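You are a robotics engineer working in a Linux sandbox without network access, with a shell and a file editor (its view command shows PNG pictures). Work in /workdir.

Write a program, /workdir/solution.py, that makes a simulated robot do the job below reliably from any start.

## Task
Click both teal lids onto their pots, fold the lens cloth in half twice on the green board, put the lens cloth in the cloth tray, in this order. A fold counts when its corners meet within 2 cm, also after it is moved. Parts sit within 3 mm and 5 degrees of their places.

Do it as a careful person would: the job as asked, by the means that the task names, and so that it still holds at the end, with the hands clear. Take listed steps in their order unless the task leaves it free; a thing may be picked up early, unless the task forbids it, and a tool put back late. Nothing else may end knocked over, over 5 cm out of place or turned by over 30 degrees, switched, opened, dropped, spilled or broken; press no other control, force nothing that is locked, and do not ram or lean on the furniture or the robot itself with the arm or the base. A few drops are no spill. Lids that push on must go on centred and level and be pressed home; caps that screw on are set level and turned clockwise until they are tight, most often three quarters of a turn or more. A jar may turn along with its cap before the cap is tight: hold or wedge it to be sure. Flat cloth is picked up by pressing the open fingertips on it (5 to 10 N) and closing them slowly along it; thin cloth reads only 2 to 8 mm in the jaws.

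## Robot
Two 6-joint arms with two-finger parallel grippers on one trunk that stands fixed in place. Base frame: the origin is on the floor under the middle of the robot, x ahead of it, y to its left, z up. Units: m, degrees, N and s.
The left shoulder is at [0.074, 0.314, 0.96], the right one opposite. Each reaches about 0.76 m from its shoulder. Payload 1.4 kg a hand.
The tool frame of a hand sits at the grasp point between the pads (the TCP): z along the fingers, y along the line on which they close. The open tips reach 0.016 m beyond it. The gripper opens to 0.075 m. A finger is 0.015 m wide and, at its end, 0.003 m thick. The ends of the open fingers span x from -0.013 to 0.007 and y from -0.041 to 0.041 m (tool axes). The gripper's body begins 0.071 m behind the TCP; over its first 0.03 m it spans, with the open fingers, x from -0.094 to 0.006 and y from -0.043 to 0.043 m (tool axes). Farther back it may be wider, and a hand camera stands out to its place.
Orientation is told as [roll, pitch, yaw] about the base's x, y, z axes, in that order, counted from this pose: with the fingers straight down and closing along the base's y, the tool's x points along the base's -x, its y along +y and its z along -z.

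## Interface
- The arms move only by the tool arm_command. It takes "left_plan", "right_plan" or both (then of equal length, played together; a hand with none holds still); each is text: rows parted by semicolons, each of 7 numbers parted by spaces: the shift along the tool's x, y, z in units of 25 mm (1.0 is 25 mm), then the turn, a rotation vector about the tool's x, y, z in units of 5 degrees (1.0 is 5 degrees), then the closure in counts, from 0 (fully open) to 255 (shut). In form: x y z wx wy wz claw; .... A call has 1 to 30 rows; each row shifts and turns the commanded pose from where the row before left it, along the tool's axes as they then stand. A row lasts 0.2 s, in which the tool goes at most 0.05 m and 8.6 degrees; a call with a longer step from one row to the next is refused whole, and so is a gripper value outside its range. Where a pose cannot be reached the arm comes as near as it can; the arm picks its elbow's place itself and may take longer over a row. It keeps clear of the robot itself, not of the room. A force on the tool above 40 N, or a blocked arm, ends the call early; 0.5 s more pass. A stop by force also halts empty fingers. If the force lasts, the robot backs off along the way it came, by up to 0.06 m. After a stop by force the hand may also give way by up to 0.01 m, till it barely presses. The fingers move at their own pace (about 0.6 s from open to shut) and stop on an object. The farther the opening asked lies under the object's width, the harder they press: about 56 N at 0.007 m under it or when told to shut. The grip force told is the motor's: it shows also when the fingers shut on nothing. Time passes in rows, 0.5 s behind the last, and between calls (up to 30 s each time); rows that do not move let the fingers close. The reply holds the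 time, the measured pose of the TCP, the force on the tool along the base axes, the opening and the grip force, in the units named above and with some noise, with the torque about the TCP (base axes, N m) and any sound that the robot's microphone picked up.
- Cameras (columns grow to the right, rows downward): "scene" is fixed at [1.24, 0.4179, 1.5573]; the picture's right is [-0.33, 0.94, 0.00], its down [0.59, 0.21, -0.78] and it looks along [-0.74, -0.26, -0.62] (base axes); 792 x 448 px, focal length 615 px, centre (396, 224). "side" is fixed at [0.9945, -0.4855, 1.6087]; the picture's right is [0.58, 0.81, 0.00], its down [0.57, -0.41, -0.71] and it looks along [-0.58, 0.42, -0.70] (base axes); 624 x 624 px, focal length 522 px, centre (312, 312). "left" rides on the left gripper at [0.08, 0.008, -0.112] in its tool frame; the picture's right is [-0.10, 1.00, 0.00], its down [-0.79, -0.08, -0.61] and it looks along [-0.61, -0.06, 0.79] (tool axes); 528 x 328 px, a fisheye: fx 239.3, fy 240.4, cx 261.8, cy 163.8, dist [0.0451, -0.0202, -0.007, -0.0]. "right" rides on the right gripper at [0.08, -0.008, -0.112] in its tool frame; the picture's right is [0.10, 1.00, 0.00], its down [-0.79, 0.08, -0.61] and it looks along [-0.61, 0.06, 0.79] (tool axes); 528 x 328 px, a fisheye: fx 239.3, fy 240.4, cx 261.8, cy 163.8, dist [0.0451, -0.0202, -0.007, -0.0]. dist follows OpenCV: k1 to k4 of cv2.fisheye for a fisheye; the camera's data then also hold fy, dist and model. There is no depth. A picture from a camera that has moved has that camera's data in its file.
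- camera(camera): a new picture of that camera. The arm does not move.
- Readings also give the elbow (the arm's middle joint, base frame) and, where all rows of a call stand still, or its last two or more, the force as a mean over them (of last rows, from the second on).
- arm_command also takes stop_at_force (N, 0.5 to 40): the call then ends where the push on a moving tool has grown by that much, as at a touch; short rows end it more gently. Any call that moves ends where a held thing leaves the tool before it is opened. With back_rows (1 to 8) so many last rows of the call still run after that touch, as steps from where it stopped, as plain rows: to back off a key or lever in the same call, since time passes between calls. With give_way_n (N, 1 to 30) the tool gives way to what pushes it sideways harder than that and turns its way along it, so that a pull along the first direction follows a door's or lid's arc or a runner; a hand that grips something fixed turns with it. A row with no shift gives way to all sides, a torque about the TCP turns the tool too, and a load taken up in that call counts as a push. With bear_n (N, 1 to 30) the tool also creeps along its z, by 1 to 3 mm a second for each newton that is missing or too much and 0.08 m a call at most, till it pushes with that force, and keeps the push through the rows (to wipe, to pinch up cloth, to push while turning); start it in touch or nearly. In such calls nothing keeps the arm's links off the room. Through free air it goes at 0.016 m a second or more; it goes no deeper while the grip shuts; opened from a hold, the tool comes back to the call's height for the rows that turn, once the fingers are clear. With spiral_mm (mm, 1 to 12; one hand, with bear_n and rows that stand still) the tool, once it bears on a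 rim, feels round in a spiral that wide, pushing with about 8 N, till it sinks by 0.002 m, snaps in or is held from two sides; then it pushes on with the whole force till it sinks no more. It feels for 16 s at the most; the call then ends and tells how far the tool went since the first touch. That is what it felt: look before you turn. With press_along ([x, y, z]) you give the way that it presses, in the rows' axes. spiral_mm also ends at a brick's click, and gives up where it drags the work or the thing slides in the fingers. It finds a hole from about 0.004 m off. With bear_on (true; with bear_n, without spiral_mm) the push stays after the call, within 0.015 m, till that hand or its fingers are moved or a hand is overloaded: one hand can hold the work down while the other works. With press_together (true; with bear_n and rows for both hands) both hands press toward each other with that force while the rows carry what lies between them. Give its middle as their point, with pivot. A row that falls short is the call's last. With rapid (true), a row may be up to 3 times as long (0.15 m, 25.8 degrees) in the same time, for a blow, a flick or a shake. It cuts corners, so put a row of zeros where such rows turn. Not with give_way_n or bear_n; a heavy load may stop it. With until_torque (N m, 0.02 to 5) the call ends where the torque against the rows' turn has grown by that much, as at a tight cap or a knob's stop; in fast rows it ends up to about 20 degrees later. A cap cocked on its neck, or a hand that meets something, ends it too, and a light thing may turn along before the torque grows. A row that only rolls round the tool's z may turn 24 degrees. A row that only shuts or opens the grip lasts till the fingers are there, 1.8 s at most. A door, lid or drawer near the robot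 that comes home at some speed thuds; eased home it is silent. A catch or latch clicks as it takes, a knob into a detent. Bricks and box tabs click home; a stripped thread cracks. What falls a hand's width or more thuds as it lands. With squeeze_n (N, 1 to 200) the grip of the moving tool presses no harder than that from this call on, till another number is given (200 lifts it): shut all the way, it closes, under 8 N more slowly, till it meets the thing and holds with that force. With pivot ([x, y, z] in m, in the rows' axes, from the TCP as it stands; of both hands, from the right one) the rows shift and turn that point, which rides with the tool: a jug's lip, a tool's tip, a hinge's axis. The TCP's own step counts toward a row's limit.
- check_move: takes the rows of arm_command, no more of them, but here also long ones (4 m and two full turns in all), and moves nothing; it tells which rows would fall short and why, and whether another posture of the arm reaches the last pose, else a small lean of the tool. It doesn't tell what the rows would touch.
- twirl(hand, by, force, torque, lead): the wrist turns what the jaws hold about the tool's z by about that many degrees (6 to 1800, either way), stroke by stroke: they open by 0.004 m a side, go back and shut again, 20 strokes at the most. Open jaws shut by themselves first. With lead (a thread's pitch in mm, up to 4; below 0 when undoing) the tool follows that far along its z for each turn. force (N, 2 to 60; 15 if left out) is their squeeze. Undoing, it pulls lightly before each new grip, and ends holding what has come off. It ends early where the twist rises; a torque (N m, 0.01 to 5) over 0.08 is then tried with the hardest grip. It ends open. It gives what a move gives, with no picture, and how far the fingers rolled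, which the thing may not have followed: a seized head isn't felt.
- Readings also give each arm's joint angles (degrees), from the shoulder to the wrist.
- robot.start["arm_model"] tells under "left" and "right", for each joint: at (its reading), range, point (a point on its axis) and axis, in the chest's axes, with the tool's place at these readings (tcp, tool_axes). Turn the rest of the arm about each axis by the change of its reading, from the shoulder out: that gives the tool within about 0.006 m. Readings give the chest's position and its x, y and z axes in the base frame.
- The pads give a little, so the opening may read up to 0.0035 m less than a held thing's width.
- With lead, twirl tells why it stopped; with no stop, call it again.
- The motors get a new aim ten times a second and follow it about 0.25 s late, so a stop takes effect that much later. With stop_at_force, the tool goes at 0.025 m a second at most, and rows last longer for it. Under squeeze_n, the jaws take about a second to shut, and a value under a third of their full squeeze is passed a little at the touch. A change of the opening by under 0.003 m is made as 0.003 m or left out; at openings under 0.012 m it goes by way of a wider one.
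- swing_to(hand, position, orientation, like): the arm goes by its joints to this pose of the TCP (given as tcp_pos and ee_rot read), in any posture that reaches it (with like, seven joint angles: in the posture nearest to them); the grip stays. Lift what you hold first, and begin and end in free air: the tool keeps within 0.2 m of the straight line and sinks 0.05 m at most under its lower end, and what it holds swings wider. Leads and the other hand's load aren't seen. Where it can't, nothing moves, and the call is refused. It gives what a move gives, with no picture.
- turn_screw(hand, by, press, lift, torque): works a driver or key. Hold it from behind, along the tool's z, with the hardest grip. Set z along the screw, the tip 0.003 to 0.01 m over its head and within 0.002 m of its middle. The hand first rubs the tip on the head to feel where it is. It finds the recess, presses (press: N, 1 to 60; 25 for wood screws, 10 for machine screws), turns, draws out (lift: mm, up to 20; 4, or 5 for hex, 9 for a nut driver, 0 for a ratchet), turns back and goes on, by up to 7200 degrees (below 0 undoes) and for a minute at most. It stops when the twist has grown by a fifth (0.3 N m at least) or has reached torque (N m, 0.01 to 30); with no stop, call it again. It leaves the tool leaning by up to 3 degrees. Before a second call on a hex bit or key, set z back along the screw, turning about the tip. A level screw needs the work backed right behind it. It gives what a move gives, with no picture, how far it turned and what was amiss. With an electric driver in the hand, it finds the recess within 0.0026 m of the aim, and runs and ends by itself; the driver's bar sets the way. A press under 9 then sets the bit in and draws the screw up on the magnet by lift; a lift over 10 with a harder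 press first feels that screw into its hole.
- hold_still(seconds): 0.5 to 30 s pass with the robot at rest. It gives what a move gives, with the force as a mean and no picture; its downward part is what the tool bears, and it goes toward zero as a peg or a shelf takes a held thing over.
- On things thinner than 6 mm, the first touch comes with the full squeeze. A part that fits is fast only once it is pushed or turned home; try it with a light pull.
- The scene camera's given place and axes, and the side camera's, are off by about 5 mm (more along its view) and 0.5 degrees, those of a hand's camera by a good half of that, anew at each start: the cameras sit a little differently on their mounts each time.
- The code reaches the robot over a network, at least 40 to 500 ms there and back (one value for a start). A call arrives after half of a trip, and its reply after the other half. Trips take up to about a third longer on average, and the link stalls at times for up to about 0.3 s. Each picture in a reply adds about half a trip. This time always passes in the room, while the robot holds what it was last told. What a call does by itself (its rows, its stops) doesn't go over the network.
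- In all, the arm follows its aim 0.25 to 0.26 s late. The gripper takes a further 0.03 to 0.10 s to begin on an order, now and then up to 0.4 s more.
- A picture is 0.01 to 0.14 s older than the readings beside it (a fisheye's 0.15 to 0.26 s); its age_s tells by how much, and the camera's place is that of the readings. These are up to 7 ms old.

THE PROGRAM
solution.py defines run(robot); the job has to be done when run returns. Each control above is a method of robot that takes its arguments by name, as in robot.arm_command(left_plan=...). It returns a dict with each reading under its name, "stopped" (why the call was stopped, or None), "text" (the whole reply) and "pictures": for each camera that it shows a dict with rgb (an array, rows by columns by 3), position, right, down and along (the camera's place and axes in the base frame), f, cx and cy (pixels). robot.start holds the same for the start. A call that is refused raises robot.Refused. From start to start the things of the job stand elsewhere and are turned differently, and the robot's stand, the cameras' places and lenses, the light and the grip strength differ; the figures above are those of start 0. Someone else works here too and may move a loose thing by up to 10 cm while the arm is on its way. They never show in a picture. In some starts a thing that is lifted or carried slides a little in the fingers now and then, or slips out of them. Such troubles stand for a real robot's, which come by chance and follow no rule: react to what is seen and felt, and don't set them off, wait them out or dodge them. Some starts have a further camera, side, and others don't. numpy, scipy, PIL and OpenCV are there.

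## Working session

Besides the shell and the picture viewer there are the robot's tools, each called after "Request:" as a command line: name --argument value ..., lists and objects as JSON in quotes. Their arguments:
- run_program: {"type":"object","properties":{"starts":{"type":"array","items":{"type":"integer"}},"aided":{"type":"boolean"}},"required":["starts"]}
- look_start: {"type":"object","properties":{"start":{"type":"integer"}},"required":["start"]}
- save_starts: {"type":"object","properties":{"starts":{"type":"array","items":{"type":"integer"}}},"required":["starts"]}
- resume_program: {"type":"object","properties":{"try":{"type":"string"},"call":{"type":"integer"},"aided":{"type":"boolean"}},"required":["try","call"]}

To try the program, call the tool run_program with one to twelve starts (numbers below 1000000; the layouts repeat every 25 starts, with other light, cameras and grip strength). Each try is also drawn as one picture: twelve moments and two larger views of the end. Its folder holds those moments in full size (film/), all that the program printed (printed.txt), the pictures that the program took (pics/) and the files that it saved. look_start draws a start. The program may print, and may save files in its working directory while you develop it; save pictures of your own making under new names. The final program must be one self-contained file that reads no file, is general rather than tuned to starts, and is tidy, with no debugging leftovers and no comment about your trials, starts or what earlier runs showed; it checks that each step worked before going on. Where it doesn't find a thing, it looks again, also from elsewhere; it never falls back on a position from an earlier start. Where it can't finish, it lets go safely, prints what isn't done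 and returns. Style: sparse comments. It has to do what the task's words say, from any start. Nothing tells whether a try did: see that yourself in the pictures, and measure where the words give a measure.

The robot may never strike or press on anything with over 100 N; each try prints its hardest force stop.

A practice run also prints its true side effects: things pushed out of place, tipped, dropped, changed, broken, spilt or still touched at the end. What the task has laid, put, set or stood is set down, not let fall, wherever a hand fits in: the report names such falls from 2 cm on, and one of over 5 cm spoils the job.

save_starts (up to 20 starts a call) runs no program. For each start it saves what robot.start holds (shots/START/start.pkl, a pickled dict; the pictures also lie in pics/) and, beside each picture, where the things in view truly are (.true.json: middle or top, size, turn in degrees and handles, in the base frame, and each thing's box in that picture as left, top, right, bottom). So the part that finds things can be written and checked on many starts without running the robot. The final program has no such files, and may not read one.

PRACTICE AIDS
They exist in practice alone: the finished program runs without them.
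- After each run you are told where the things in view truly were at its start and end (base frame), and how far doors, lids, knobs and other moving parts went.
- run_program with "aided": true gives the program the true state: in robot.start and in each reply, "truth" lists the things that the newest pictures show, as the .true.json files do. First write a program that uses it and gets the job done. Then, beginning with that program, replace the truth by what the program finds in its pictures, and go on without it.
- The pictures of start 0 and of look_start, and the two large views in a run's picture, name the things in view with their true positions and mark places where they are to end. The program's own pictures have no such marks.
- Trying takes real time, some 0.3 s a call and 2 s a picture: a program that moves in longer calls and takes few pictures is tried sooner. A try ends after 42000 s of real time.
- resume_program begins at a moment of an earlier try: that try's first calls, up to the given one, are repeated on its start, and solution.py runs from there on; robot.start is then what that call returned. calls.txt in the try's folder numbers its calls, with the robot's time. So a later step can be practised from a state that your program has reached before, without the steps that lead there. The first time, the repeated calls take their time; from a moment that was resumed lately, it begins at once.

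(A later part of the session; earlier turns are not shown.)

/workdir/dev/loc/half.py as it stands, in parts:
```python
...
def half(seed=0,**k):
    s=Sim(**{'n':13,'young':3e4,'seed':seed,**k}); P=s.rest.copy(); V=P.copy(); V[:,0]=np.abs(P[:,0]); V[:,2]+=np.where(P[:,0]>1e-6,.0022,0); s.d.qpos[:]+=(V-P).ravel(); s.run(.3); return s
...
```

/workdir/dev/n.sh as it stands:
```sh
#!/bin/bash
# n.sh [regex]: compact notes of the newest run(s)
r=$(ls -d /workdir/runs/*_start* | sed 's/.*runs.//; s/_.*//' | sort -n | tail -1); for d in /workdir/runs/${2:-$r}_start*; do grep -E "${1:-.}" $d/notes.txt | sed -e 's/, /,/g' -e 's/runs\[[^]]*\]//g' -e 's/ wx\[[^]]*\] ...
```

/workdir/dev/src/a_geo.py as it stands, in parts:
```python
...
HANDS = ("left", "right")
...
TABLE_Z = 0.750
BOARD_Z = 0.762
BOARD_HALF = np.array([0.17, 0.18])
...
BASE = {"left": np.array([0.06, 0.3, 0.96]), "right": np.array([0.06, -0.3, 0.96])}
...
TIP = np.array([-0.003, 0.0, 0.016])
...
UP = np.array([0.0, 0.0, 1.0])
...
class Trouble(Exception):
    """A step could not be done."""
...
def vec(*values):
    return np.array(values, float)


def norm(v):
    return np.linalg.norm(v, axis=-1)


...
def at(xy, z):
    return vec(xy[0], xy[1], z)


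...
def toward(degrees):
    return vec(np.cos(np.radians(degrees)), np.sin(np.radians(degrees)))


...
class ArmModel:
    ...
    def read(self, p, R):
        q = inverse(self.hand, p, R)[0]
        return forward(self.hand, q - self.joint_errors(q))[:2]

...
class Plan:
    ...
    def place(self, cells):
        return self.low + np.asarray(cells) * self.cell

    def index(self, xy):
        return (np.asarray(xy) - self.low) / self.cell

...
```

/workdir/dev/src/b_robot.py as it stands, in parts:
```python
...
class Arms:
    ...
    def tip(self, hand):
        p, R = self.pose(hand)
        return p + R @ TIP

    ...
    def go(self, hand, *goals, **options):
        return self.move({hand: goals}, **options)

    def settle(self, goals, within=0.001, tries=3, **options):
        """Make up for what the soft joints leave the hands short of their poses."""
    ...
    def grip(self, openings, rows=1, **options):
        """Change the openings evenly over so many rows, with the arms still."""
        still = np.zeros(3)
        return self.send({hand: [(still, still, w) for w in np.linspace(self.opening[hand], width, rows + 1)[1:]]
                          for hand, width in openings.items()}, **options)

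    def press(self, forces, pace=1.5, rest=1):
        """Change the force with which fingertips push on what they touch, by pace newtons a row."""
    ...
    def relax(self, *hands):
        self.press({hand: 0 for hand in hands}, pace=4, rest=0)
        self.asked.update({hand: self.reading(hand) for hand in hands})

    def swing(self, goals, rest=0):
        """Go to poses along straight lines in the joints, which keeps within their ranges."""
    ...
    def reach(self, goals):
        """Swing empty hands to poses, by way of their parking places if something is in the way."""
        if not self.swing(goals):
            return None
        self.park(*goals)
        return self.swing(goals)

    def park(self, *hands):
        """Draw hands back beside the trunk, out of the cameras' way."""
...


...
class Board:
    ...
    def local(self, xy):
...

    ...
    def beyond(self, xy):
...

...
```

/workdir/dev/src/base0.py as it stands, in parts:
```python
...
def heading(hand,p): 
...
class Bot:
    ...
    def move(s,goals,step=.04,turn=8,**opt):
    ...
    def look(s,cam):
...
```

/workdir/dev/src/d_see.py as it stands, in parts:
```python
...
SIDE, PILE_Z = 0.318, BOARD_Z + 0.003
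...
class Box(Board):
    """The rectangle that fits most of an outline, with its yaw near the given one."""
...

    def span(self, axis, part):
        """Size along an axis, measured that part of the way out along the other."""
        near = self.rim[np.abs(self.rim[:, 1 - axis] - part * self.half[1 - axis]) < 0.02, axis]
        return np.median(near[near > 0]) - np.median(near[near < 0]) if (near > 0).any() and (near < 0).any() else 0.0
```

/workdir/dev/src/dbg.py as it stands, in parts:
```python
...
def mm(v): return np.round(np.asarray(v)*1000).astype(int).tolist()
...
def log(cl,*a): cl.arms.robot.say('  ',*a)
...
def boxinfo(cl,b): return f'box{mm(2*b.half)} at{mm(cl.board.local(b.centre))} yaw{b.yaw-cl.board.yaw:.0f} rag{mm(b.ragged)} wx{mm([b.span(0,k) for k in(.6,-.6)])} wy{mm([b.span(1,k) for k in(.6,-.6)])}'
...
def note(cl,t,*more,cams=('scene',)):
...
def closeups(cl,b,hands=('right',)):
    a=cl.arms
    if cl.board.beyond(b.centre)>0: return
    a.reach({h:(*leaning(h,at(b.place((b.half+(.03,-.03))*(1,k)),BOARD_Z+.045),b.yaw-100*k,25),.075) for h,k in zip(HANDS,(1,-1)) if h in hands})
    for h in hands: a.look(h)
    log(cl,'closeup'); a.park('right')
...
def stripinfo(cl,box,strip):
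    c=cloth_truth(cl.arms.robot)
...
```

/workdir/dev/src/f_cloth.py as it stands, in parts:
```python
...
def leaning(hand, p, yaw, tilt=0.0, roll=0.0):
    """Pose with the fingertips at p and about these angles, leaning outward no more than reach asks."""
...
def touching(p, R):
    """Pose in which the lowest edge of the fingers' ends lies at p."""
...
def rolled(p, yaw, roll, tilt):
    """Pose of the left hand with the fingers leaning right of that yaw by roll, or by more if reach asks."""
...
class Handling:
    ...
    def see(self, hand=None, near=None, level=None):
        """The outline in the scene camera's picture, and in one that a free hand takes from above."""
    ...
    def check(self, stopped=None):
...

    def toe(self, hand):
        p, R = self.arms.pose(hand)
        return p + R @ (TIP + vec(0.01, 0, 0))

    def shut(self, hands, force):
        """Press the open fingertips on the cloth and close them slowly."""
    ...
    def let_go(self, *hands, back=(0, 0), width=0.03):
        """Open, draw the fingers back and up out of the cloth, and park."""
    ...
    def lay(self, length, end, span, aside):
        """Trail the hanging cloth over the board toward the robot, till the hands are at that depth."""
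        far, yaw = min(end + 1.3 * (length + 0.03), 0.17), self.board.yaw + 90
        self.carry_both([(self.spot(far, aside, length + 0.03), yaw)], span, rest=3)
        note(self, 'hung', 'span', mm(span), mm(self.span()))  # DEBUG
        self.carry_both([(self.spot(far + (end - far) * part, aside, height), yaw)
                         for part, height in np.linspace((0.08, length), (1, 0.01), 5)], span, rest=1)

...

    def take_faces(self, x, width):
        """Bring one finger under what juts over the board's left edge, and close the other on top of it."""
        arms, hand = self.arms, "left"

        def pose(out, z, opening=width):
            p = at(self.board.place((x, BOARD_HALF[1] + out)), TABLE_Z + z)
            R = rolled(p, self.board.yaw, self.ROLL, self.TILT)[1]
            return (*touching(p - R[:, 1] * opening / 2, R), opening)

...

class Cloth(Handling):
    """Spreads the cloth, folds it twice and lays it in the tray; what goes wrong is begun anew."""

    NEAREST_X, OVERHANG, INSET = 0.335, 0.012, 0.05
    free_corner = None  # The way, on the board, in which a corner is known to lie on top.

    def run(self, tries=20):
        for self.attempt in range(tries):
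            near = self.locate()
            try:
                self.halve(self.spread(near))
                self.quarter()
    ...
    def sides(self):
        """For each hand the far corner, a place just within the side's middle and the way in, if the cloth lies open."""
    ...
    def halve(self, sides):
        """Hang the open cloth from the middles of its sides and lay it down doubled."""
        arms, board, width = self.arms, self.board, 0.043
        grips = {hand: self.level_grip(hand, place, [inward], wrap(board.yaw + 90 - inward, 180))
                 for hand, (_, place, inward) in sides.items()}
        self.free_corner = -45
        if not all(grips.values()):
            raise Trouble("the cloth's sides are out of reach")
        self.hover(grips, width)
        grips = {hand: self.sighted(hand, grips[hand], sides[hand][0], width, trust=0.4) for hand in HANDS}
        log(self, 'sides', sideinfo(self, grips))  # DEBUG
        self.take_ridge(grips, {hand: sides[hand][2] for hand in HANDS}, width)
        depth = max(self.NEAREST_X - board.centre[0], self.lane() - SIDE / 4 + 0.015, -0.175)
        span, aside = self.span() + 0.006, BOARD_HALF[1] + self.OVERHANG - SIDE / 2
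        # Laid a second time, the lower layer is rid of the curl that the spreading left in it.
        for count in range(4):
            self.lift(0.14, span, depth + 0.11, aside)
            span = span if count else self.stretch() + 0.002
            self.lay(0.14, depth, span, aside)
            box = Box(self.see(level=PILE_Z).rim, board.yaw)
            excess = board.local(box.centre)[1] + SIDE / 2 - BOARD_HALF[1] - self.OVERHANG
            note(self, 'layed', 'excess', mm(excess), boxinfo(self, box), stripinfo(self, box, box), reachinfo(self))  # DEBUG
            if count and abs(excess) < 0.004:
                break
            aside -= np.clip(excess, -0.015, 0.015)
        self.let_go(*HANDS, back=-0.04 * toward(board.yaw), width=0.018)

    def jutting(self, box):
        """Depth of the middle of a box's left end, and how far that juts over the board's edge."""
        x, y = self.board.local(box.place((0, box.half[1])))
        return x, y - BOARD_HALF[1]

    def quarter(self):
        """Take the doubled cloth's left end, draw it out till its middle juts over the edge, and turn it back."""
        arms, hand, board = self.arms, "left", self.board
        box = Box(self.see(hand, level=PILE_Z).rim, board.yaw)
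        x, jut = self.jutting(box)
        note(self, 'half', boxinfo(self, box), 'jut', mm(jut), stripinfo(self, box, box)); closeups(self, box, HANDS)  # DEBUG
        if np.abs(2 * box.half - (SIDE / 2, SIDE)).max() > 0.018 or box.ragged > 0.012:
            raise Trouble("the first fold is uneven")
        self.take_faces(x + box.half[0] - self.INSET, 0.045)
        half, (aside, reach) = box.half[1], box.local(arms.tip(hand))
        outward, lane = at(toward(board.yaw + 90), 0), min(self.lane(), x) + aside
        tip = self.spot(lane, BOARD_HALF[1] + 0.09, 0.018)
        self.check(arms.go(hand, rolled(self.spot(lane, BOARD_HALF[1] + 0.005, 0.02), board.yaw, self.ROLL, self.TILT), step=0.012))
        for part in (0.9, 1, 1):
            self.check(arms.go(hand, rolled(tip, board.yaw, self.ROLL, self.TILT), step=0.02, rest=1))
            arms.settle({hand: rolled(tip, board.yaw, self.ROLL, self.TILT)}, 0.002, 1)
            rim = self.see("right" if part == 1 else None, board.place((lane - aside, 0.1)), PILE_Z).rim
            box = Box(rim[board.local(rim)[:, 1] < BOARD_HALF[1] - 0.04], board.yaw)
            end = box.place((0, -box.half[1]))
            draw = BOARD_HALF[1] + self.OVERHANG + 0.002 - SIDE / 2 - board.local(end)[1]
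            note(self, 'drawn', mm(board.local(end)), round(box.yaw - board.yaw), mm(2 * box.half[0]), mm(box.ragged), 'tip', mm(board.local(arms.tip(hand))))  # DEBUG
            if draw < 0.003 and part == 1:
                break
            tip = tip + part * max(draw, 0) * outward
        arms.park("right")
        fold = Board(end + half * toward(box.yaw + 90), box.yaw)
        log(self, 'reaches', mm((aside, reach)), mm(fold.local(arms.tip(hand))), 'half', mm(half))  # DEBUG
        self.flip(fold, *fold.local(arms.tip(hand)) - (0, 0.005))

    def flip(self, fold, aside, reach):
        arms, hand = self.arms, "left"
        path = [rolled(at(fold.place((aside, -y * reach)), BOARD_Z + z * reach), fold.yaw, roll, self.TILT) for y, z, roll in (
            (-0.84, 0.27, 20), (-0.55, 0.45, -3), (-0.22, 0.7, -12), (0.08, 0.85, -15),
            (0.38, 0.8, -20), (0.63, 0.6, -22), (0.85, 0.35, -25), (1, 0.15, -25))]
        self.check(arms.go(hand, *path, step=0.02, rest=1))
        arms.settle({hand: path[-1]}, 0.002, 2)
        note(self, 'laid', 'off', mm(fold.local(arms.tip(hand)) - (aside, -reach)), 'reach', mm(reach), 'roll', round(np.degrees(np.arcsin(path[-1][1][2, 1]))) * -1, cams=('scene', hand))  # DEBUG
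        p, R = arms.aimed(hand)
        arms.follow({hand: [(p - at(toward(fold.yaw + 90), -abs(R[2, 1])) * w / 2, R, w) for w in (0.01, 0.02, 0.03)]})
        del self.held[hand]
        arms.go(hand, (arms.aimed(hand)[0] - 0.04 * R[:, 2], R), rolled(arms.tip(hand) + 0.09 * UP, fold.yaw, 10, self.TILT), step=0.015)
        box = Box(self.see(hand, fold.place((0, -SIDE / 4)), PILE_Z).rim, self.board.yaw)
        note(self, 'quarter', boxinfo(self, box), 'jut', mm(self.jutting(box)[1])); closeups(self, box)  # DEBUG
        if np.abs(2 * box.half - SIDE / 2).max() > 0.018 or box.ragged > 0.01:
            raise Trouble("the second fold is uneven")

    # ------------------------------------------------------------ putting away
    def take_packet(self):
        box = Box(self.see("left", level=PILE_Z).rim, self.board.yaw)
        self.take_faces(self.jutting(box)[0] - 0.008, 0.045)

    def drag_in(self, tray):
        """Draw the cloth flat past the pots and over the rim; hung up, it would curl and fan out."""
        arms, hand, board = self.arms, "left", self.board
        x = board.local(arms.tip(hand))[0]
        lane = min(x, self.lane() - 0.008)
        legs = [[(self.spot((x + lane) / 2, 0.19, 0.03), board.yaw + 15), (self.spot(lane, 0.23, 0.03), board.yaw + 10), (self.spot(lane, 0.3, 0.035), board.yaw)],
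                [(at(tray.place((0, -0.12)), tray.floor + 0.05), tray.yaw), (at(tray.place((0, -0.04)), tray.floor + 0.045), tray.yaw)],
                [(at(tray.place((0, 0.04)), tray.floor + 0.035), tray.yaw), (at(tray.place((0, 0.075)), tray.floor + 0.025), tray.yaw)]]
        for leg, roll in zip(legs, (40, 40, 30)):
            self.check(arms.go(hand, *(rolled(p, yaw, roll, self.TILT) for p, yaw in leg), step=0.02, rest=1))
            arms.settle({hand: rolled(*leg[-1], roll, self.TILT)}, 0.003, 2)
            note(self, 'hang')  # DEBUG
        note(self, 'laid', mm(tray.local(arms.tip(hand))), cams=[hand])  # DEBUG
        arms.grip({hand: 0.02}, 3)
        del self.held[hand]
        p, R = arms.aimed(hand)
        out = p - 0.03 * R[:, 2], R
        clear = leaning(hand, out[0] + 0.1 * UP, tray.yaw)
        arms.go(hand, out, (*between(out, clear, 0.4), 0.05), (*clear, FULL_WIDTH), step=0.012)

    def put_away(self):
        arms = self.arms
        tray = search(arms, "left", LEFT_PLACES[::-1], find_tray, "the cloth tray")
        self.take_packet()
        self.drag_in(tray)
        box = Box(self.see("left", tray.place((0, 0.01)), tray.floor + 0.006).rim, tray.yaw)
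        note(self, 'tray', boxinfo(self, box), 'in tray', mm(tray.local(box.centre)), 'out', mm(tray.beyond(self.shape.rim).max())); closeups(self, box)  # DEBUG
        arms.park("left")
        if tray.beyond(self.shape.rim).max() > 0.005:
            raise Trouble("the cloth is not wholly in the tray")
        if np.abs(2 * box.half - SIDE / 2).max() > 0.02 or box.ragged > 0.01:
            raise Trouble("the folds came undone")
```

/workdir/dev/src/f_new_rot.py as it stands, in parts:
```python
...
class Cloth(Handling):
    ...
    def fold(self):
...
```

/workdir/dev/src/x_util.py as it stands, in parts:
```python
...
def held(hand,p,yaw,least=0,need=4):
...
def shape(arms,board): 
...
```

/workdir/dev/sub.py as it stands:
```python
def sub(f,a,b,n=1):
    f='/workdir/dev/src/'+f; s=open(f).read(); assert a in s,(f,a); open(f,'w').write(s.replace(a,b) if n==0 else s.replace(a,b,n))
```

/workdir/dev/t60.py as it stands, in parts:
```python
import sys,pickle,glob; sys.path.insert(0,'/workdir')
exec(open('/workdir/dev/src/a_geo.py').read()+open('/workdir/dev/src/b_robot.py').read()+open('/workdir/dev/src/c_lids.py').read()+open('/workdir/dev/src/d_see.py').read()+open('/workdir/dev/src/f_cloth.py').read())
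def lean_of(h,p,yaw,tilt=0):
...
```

```bash
cd /workdir/dev; python3 v.py crop 5 320 176_11:262-291 176_24:244-268 176_19:382-403 176_16:387-408; python3 - <<'E'
import json
for s,lo,hi in((16,392,408),(19,387,403),(24,254,268)):
    for l in open(f'/workdir/runs/176_start{s}/log.jsonl'):
        d=json.loads(l)
        if lo<=d['n']<=hi and d['call']=='arm_command': print(s,d['n'],d['args'],d['left_tcp_pos'],d['left_ee_rot'],d['left_force'],d['left_width'],(d['stopped'] or '')[:40])
E
```

```text
16 393 {'right_plan': 17} [0.5347, 0.0553, 0.8269] [4.5, -26.8, -105.1] [-1.1, 0.8, -0.5] 0.0749 
16 394 {'left_plan': 16} [0.4475, 0.0838, 0.8896] [-47.2, -26.8, 24.6] [0.9, -0.9, 0.2] 0.0448 
16 395 {'left_plan': 4} [0.4528, 0.0826, 0.8077] [-48.8, -27.9, 25.4] [-2.1, 1.0, 3.9] 0.0448 
16 396 {'left_plan': 1} [0.4522, 0.0814, 0.807] [-49.4, -28.3, 25.8] [-3.1, 1.7, 7.7] 0.0445 
16 397 {'left_plan': 1} [0.4527, 0.0809, 0.806] [-50.1, -28.6, 26.0] [-3.7, 1.7, 8.9] 0.0445 
16 398 {'left_plan': 4} [0.4549, 0.0757, 0.8025] [-50.9, -29.2, 26.3] [-4.9, 1.1, 10.0] 0.0442 
16 399 {'left_plan': 3} [0.4551, 0.0756, 0.8013] [-50.8, -29.5, 26.0] [-6.3, 0.9, 13.8] 0.0442 
16 400 {'left_plan': 1} [0.4555, 0.0754, 0.8018] [-50.9, -29.6, 26.0] [-4.6, 0.7, 11.5] 0.0442 
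16 401 {'left_plan': 7, 'stop_at_force': 12} [0.4521, 0.0615, 0.7941] [-46.5, -27.1, 26.2] [-1.4, 0.5, 6.4] 0.0445 
16 402 {'left_plan': 1, 'stop_at_force': 12} [0.4449, 0.0597, 0.7894] [-44.9, -26.2, 25.1] [0.3, -0.1, 4.1] 0.0448 
16 403 {'left_plan': 1, 'stop_at_force': 12} [0.436, 0.0625, 0.7836] [-42.7, -24.0, 24.0] [0.8, -0.1, 0.7] 0.0448 
16 407 {'left_plan': 14} [0.4457, 0.0666, 0.8029] [-46.9, -26.2, 25.3] [-0.1, -0.8, -0.7] 0.0 
16 408 {'left_plan': 1, 'squeeze_n': 200} [0.4457, 0.0666, 0.8029] [-46.9, -26.2, 25.3] [-0.7, -0.4, 0.3] 0.0 
19 388 {'right_plan': 16} [0.5335, 0.0287, 0.826] [6.4, -27.8, -106.7] [-0.5, 0.0, 0.0] 0.075 
19 389 {'left_plan': 15} [0.4501, 0.0679, 0.8895] [-48.5, -24.6, 21.8] [1.3, -0.6, -0.3] 0.0449 
19 390 {'left_plan': 4} [0.4496, 0.0686, 0.8037] [-48.9, -25.3, 22.3] [-0.1, 0.2, 0.4] 0.0449 
19 391 {'left_plan': 1} [0.4495, 0.0684, 0.8029] [-49.5, -25.8, 22.5] [-0.4, 0.4, 2.9] 0.0449 
19 392 {'left_plan': 1} [0.45, 0.0675, 0.8021] [-50.1, -25.8, 22.5] [-2.7, 0.6, 4.6] 0.0448 
19 393 {'left_plan': 3} [0.4517, 0.0634, 0.8005] [-52.0, -26.6, 22.3] [-5.1, 0.6, 8.1] 0.0445 
19 394 {'left_plan': 3} [0.4518, 0.0631, 0.7997] [-51.8, -26.8, 22.2] [-4.3, 1.1, 10.6] 0.0444 
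19 395 {'left_plan': 1} [0.4522, 0.0624, 0.8006] [-51.9, -26.8, 22.3] [-6.5, 1.8, 9.5] 0.0445 
19 396 {'left_plan': 7, 'stop_at_force': 12} [0.4482, 0.0503, 0.7917] [-47.2, -25.0, 23.0] [-1.3, 0.8, 3.1] 0.0449 
19 397 {'left_plan': 1, 'stop_at_force': 12} [0.4405, 0.0468, 0.7875] [-46.2, -23.5, 22.1] [-1.3, 1.2, 1.3] 0.0449 
19 398 {'left_plan': 1, 'stop_at_force': 12} [0.4412, 0.0436, 0.7901] [-46.4, -23.2, 21.7] [-0.5, -0.8, -0.9] 0.0449 
19 402 {'left_plan': 12} [0.4483, 0.0485, 0.8102] [-49.5, -25.3, 22.5] [0.5, 0.8, 0.0] 0.0004 
19 403 {'left_plan': 1, 'squeeze_n': 200} [0.4483, 0.0486, 0.8102] [-49.5, -25.3, 22.5] [0.4, -0.8, 0.0] 0.0004 
24 254 {'right_plan': 17} [0.5498, -0.0091, 0.8103] [15.2, -25.9, -114.0] [-1.3, 0.7, 0.5] 0.075 
24 255 {'left_plan': 15} [0.4649, 0.0222, 0.866] [-39.6, -28.9, 17.9] [1.4, -1.0, 0.1] 0.045 
24 256 {'left_plan': 4} [0.4647, 0.0237, 0.7824] [-39.9, -29.2, 18.3] [-0.7, -1.1, 1.1] 0.045 
24 257 {'left_plan': 1} [0.4633, 0.0241, 0.7737] [-39.9, -29.1, 18.3] [0.3, -0.1, 0.4] 0.045 
24 258 {'left_plan': 3} [0.4632, 0.0232, 0.7623] [-40.1, -29.2, 18.6] [0.4, 0.3, 0.7] 0.045 
24 259 {'left_plan': 3} [0.4633, 0.024, 0.7617] [-40.1, -29.3, 18.8] [0.7, 0.6, 2.7] 0.0449 
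24 260 {'left_plan': 1} [0.4636, 0.0228, 0.7626] [-40.4, -29.5, 18.9] [-0.3, 0.8, 0.3] 0.045 
24 261 {'left_plan': 6, 'stop_at_force': 12} [0.4644, 0.001, 0.7626] [-39.5, -29.4, 18.6] [-0.4, 0.8, 0.1] 0.045 
24 262 {'left_plan': 1, 'stop_at_force': 12} [0.4635, -0.0045, 0.7645] [-39.7, -29.5, 18.4] [-2.3, 1.9, 0.9] 0.045 
24 263 {'left_plan': 1, 'stop_at_force': 12} [0.464, -0.0041, 0.7623] [-39.6, -29.3, 18.3] [-0.7, 1.0, 2.5] 0.045 
24 267 {'left_plan': 10} [0.4644, 0.0029, 0.7654] [-39.4, -29.2, 18.3] [0.4, -0.7, 1.0] 0.0084 
24 268 {'left_plan': 1, 'squeeze_n': 200} [0.4644, 0.0029, 0.7654] [-39.4, -29.2, 18.3] [0.0, -0.9, 0.0] 0.0084 
```

View /workdir/dev/s1.png

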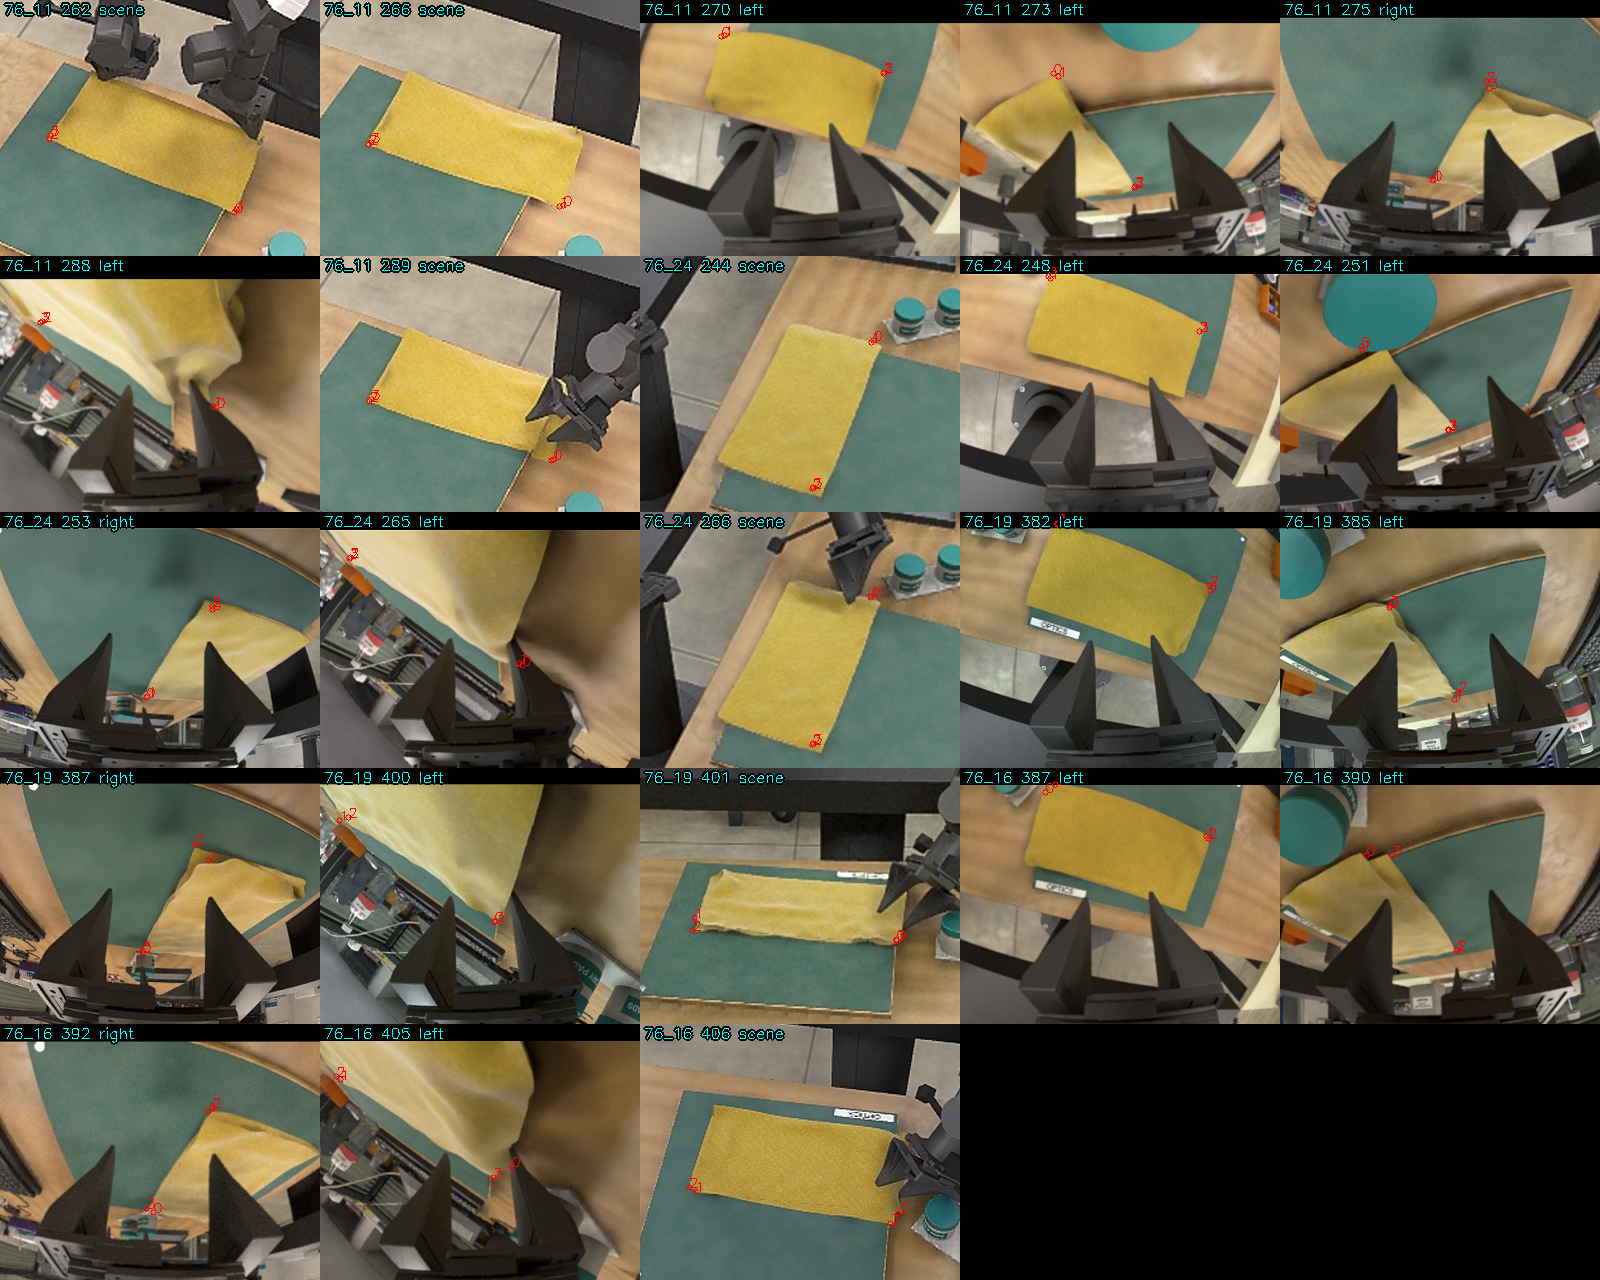

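```bash
cd /workdir/dev; PX=200 python3 v.py crop 4 400 176_24:265,269 176_0:212-216 176_21:268-272 176_15:211-215| tail -1; C=100 ./n.sh 'faces' 176
```

```text
[215] faces z 3 [0,-1,0] w 0.002
[395] faces z 4 [0,0,0] w 0.002
[453] faces z 3 [0,0,-1] w 0.0029
[291] faces z 6 [3,5,-1] w 0.0047
[214] faces z 6 [1,1,-1] w 0.0029
[414] faces z 6 [-1,-1,-1] w 0.002
[475] faces z 6 [0,0,-1] w 0.0023
[211] faces z 1 [0,-1,0] w 0.0019
[408] faces z 22 [-13,7,-19] w 0.0
[322] faces z 5 [0,0,-1] w 0.002
[239] faces z 8 [-1,1,-2] w 0.002
[403] faces z 19 [-5,2,-11] w 0.0004
[251] faces z 4 [-1,0,-1] w 0.0018
[271] faces z 6 [-1,-1,-1] w 0.0024
[268] faces z 5 [0,-1,-1] w 0.0084
[461] faces z 2 [0,0,0] w 0.002
[390] faces z 3 [0,0,0] w 0.002
```

View /workdir/dev/s1.png

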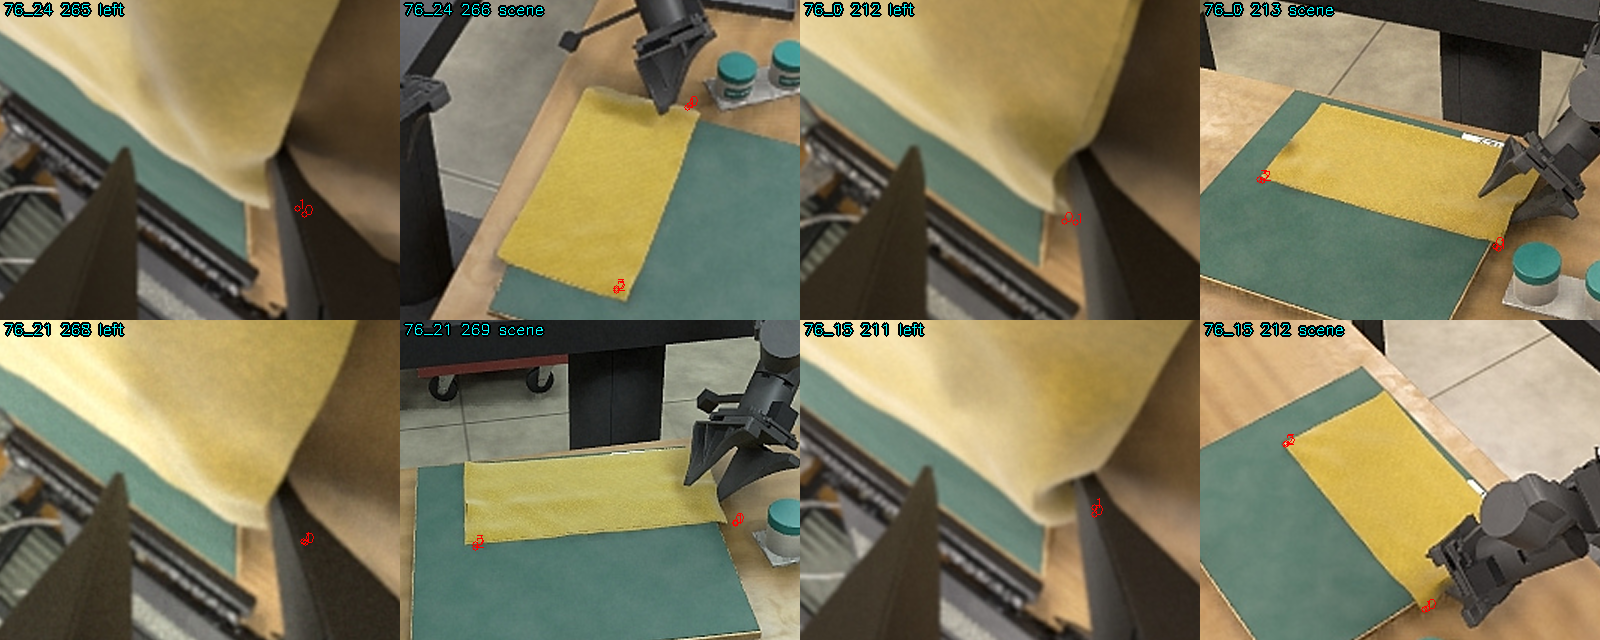

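```bash
cd /workdir/dev; cp src/f_cloth.py src/f_old14.py; cat > /tmp/e.py <<'E'
from sub import sub
f='f_cloth.py'
sub(f,'''    def toe(self, hand):
        p, R = self.arms.pose(hand)
        return p + R @ (TIP + vec(0.01, 0, 0))

''','')
s=open('src/'+f).read(); a=s.index('    def take_faces'); b=s.index('class Cloth(')
s=s[:a]+'''    def pat(self, box, sides, level=BOARD_Z):
        """Press down a box's far corners, each hand the one on the side given; left alone they stand up."""
        arms = self.arms

        def poses(inset, rise):
            spots = {hand: at(box.place((box.half - inset) * (1, side)), level + rise) for hand, side in sides.items()}
            return {hand: (*touching(p, leaning(hand, p, heading(hand, p))[1]), 0.016) for hand, p in spots.items()}

        self.check(arms.reach(poses(0.045, 0.1)))
        for inset in (0.045, 0.024):
            arms.move({hand: [poses(inset, 0.04)[hand], poses(inset, 0.004)[hand]] for hand in sides}, step=0.015)
            arms.settle(poses(inset, 0.003), 0.002, 1)
            arms.press({hand: -2.5 * UP for hand in sides}, rest=0)
            arms.relax(*sides)
            arms.move({hand: [pose] for hand, pose in poses(inset, 0.05).items()}, step=0.017)
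        arms.park(*sides)

    def take_faces(self, x, thickest):
        """Bring one finger under what juts over the board's left edge, and close the other on top of it."""
        arms, hand, width = self.arms, "left", 0.045
        x = min([x] + [pot[0] - 0.06 for pot in self.board.local(np.array(self.pots)) if pot[1] < 0.32])

        def pose(out, z, opening=width):
            p = at(self.board.place((x, BOARD_HALF[1] + out)), TABLE_Z + z)
            R = rolled(p, self.board.yaw, self.ROLL, self.TILT)[1]
            return (*touching(p - R[:, 1] * opening / 2, R), opening)

        self.check(arms.swing({hand: pose(0.028, 0.11)}) or arms.go(hand, pose(0.028, 0.02), rest=1))
        arms.settle({hand: pose(0.028, 0.015)}, 0.001, 2)
        arms.go(hand, pose(0.028, 0.003), step=0.006)
        arms.press({hand: -2 * UP})
        z = (arms.pose(hand)[0] - pose(0.028, 0)[0])[2] + 0.001
        arms.relax(hand)
        for z in z + vec(0, 0.002, 0.004):
            if z < 0.012 and not arms.go(hand, pose(0.028, z), pose(0.001, z), step=0.008, rest=1, stop_at_force=12):
                break
        else:
            raise Trouble("the way under the cloth is barred")
        arms.settle({hand: pose(0, z)}, 0.001, 2, stop_at_force=12)
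        off = mm(arms.pose(hand)[0] - pose(0, z)[0]); arms.look(hand)  # DEBUG
        arms.go(hand, pose(0, z + 0.013), pose(-0.005, z + 0.016, 0.6 * width), pose(-0.008, z + 0.017, 0.012),
                pose(-0.008, z + 0.017, 0), step=0.005, rest=3)
        arms.grip({hand: 0.0}, squeeze_n=200)
        log(self, 'faces z', mm(z), off, 'w', arms.width(hand)); arms.look(hand)  # DEBUG
        if 0.0013 < arms.width(hand) < thickest:
            self.held[hand] = 0.0
            return True
        arms.grip({hand: 0.02}, 3)
        arms.go(hand, pose(0.03, z + 0.015, 0.03), pose(0.03, 0.11), step=0.012)
        arms.park(hand)
        return False


'''+s[b:]
open('src/'+f,'w').write(s)
sub(f,'''            aside -= np.clip(excess, -0.015, 0.015)
        self.let_go(*HANDS, back=-0.04 * toward(board.yaw), width=0.018)
''','''            aside -= np.clip(excess, -0.015, 0.015)
        even = all(0.13 < self.breadth(hand) < 0.152 for hand in HANDS)
        self.let_go(*HANDS, back=-0.04 * toward(board.yaw), width=0.018)
        if not even:
            raise Trouble("the first fold is off the middle")
        self.pat(self.strip(), {"left": 1, "right": -1})

    def breadth(self, hand):
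        """How far the longer layer reaches from the fingers that hold the fold."""
        x, y = (self.board.local(self.shape.rim) - self.board.local(self.arms.tip(hand))).T
        edge = x[(np.abs(y) < 0.015) & (x > 0.08)]
        return np.median(edge) if len(edge) else 0.0

    def strip(self):
        box = Box(self.see("left", level=PILE_Z).rim, self.board.yaw)
        note(self, 'half', boxinfo(self, box), 'jut', mm(self.jutting(box)[1]), stripinfo(self, box, box))  # DEBUG
        if not box.is_like((SIDE / 2, SIDE), 0.014, 0.006) or not 0.004 < self.jutting(box)[1] < 0.024:
            raise Trouble("the first fold is uneven")
        return box
''')
sub(f,'''        box = Box(self.see(hand, level=PILE_Z).rim, board.yaw)
        x, jut = self.jutting(box)
        note(self, 'half', boxinfo(self, box), 'jut', mm(jut), stripinfo(self, box, box)); closeups(self, box, HANDS)  # DEBUG
        if np.abs(2 * box.half - (SIDE / 2, SIDE)).max() > 0.018 or box.ragged > 0.012:
            raise Trouble("the first fold is uneven")
        self.take_faces(x + box.half[0] - self.INSET, 0.045)
''','''        for inset in (0.05, 0.06, 0.04):
            box = self.strip()
            x = self.jutting(box)[0]
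            if self.take_faces(x + box.half[0] - inset, 0.0035):
                break
        else:
            raise Trouble("the fingers did not get under the cloth")
''')
sub(f,'NEAREST_X, OVERHANG, INSET = 0.335, 0.012, 0.05','NEAREST_X, OVERHANG = 0.335, 0.012')
sub(f,'''        self.flip(fold, *fold.local(arms.tip(hand)) - (0, 0.005))
''','''        if norm(fold.local(arms.tip(hand)) - (aside, reach)) > 0.02:
            raise Trouble("the cloth was drawn out of shape")
        self.flip(fold, *fold.local(arms.tip(hand)) - (0.002, 0.001))
        box = self.packet(fold.place((0, -SIDE / 4)), 0.016, 0.009)
        self.pat(box, {min(HANDS, key=lambda hand: norm(box.place(box.half * (1, -1)) - BASE[hand][:2])): -1})
        self.packet(box.centre, 0.011, 0.005)
        closeups(self, box)  # DEBUG

    def packet(self, near, slack, ragged, level=PILE_Z):
        box = Box(self.see("left", near, level).rim, self.board.yaw)
        note(self, 'quarter' if level == PILE_Z else 'tray', boxinfo(self, box), 'jut', mm(self.jutting(box)[1]))  # DEBUG
        if not box.is_like(SIDE / 2, slack, ragged):
            raise Trouble("the folded cloth is not square")
        return box
''')
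sub(f,'''        box = Box(self.see(hand, fold.place((0, -SIDE / 4)), PILE_Z).rim, self.board.yaw)
        note(self, 'quarter', boxinfo(self, box), 'jut', mm(self.jutting(box)[1])); closeups(self, box)  # DEBUG
        if np.abs(2 * box.half - SIDE / 2).max() > 0.018 or box.ragged > 0.01:
            raise Trouble("the second fold is uneven")
''','')
sub(f,'''        box = Box(self.see("left", level=PILE_Z).rim, self.board.yaw)
        self.take_faces(self.jutting(box)[0] - 0.008, 0.045)
''','''        for aside in (-0.008, -0.018, 0.002):
            if self.take_faces(self.jutting(self.packet(self.shape.middle, 0.012, 0.006))[0] + aside, 0.006):
                return
        raise Trouble("the fingers did not get under the cloth")
''')
sub(f,'''        box = Box(self.see("left", tray.place((0, 0.01)), tray.floor + 0.006).rim, tray.yaw)
        note(self, 'tray', boxinfo(self, box), 'in tray', mm(tray.local(box.centre)), 'out', mm(tray.beyond(self.shape.rim).max())); closeups(self, box)  # DEBUG
        arms.park("left")
        if tray.beyond(self.shape.rim).max() > 0.005:
            raise Trouble("the cloth is not wholly in the tray")
        if np.abs(2 * box.half - SIDE / 2).max() > 0.02 or box.ragged > 0.01:
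            raise Trouble("the folds came undone")''','''        self.pat(self.packet(tray.centre, 0.022, 0.01, tray.floor + 0.006), {"left": -1}, tray.floor + 0.002)
        box = self.packet(tray.centre, 0.016, 0.007, tray.floor + 0.006)
        log(self, 'in tray', mm(tray.local(box.centre)), 'out', mm(tray.beyond(self.shape.rim).max()))  # DEBUG
        arms.park("left")
        if tray.beyond(box.place(box.rim)).max() > 0.005:
            raise Trouble("the cloth is not wholly in the tray")''')
sub('d_see.py','''    def span(self, axis, part):''','''    def is_like(self, size, slack, ragged):
        return np.abs(2 * self.half - size).max() < slack and self.ragged < ragged

    def span(self, axis, part):''')
sub(f,"            note(self, 'hang')  # DEBUG\n","")
sub(f,"        note(self, 'hung', 'span', mm(span), mm(self.span()))  # DEBUG\n","")
sub('dbg.py',"b.yaw-100*k,25),.075)","b.yaw-115*k,25),.075)")
sub('dbg.py',"    if cl.board.beyond(b.centre)>0: return\n","    a.park('left')\n")
E
PYTHONPATH=. python3 /tmp/e.py; cat st.py; grep -n "def find_tray" -B3 -A32 src/c_lids.py; grep -n "def overhead" -A14 src/c_lids.py
```

```text
import sys,glob,re
for a in sys.argv[2:]:
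  for f in sorted(glob.glob(f'/workdir/runs/{int(a):03}_start*/notes.txt'),key=lambda f:int(f.split('start')[1].split('/')[0].split('_')[0])):
    s=f.split('start')[1].split('/')[0]; L=open(f).read().splitlines()
    if sys.argv[1]=='-':
        out=[]
        for l in L:
            m=re.match(r'\[(\d+)\] t(\d+) +(\w+)(.*)',l)
            if not m: continue
            n,t,k,r=m.groups()
            if k=='lids': out.append(f'lids@{t}'+('' if len(re.findall(r'79[67]\], 0',r))==2 else '!!'))
            elif k=='calibrated' and 'False' in r: out.append('CAL!!')
            elif k=='SLIP': out.append(f'X[{n}]'+r.split('[[')[0].strip().replace('the cloth ','')[:22]+'|')
            elif k=='pinch': out.append('p' if float(r.split()[-1])>.0005 else 'm')
            elif k in('trail','triangle','flat','fetch'): out.append({'trail':'T','triangle':'^','flat':'F','fetch':'fetch'}[k])
            elif k=='stretch': out.append('s'+str(eval(r)[-1]))
            elif k=='CRASH': out.append('CRASH')
            elif k=='layed': out.append('l')
            elif k=='half': p=re.search(r'STAG (\S*)',r) or re.search(r'pairs (\[.*?\],\[.*?\])',r.replace('] [','],[')); out.append('H%d'%max(sum(x*x for x in q)**.5 for q in eval(p[1]))+f'[{n}]' if p else f'H[{n}]')
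            elif k in('quarter','tray') and 'GAP' in r: out.append(k[0].upper()*(1+(k=='tray'))+re.search(r'GAP (\d+)',r)[1]+f'[{n}]'+'|'*(k=='tray'))
        print(f'{s:>4}',re.sub(r'(?<=[pmT^F]) (?=[pmT^F]\b|[T^] )','',' '.join(out)),'t',L[-1].split()[1] if L else '')
    else:
        for l in L:
            if re.search(sys.argv[1],l): print(f'{int(a)}_{s}',l[:230])
23-                        borderType=cv2.BORDER_CONSTANT)
24-
25-
26:def find_tray(view):
27-    """The square that is grey within and wood without."""
28-    image, seen = BENCH.draw(view, view.smooth(), 0.76)
29-    grey, offsets = np.clip(hues(image)[1], -0.35, 0.0) * seen, stencil(BENCH, 0.2)
30-    best, tray = 0.12, None
31-    for yaw in range(-45, 45, 3):
32-        beyond = Tray((0, 0), yaw).beyond(offsets)
33-        bands = [((low < beyond) & (beyond < high)) * 1.0 for low, high in ((-0.025, 0), (0, 0.02))]
34-        shares = [mean_under(seen, band) for band in bands]
35-        inner, outer = (mean_under(grey, band) / (share + 0.05) for band, share in zip(bands, shares))
36-        score = (inner - outer) * (np.minimum(*shares) > 0.5) * (inner > -0.15) * (BENCH.xy[..., 1] > 0.15)
37-        if score.max() > best:
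38-            best, tray = score.max(), Tray(BENCH.xy.reshape(-1, 2)[score.argmax()], yaw)
39-    return tray
40-
41-
42-def round_tops(view, z, radius, coloured):
43-    """Middles of the plain round tops of that size and colour at height z, the clearest first."""
44-    image, seen = LEFT_SIDE.draw(view, view.smooth(), z)
45-    offsets = stencil(LEFT_SIDE, radius + 0.006)
46-    ring = np.exp(-((norm(offsets) - radius) / LEFT_SIDE.cell) ** 2)
47-    core = (norm(offsets) < radius - 0.005) * 1.0
48-    gx, gy = (cv2.Sobel(np.log(image + 6), -1, *order) / 8 * seen[..., None] for order in ((1, 0), (0, 1)))
49-    xx, xy, yy = ((a * b).sum(-1) for a, b in ((gx, gx), (gx, gy), (gy, gy)))
50-    energy = xx + yy + 0.003
51-    nx, ny = unit(offsets).transpose(2, 0, 1)
52-    edges = mean_under((xx - yy) / energy, ring * (nx * nx - ny * ny)) + mean_under(2 * xy / energy, ring * nx * ny)
53-    score = (edges * 2 / np.pi - mean_under(1 - 0.003 / energy, core)) * seen * coloured(*hues(mean_under(image, core)))
54-    tops = (score == ndimage.maximum_filter(score, 19)) & (score > 0.34)
55-    return list(LEFT_SIDE.xy[tops][np.argsort(-score[tops])])
56-
57-
58-def lids_in(view, z=LOOSE_Z):
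123:def overhead(arms, hand, target, height):
124-    """A pose in reach from which the hand's camera sees target from as straight above as it can."""
125-    shift, turn = arms.models[hand].camera_mount()
126-    now, clear = inverse(hand, *arms.aimed(hand))[0], unit(vec(0, -0.38, 1))
127-    own = np.c_[vec(1, 0, 0), np.cross(clear, vec(1, 0, 0)), clear]
128-    for back in np.arange(0, 0.5, 0.03):
129-        eye = target + at(-back * toward(heading(hand, target)), height)
130-        along, poses = unit(target - eye), []
131-        for yaw in range(-180, 180, 15):
132-            right = unit(np.cross(at(toward(yaw), 0), along))
133-            R = np.c_[right, np.cross(along, right), along] @ own.T @ turn.T
134-            if leeway(hand, eye - R @ shift, R) > 2:
135-                poses.append((eye - R @ shift, R))
136-        for pose in sorted(poses, key=lambda pose: np.abs(inverse(hand, *pose)[0] - now).max())[:2]:
137-            if arms.fits({hand: [pose]}):
```

```bash
cd /workdir/dev; ./x 'ld=Lids(arms,board); ld.run(); cl.pots=ld.pressed; arms.robot.say("lids",arms.robot.lids()); LIMIT=arms.robot.t+400; AGAIN.append("tray"); guarded(cl.run)'; python3 und.py
```

```text
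built
undefined set() unused ['corners_now', 'reheld']
```

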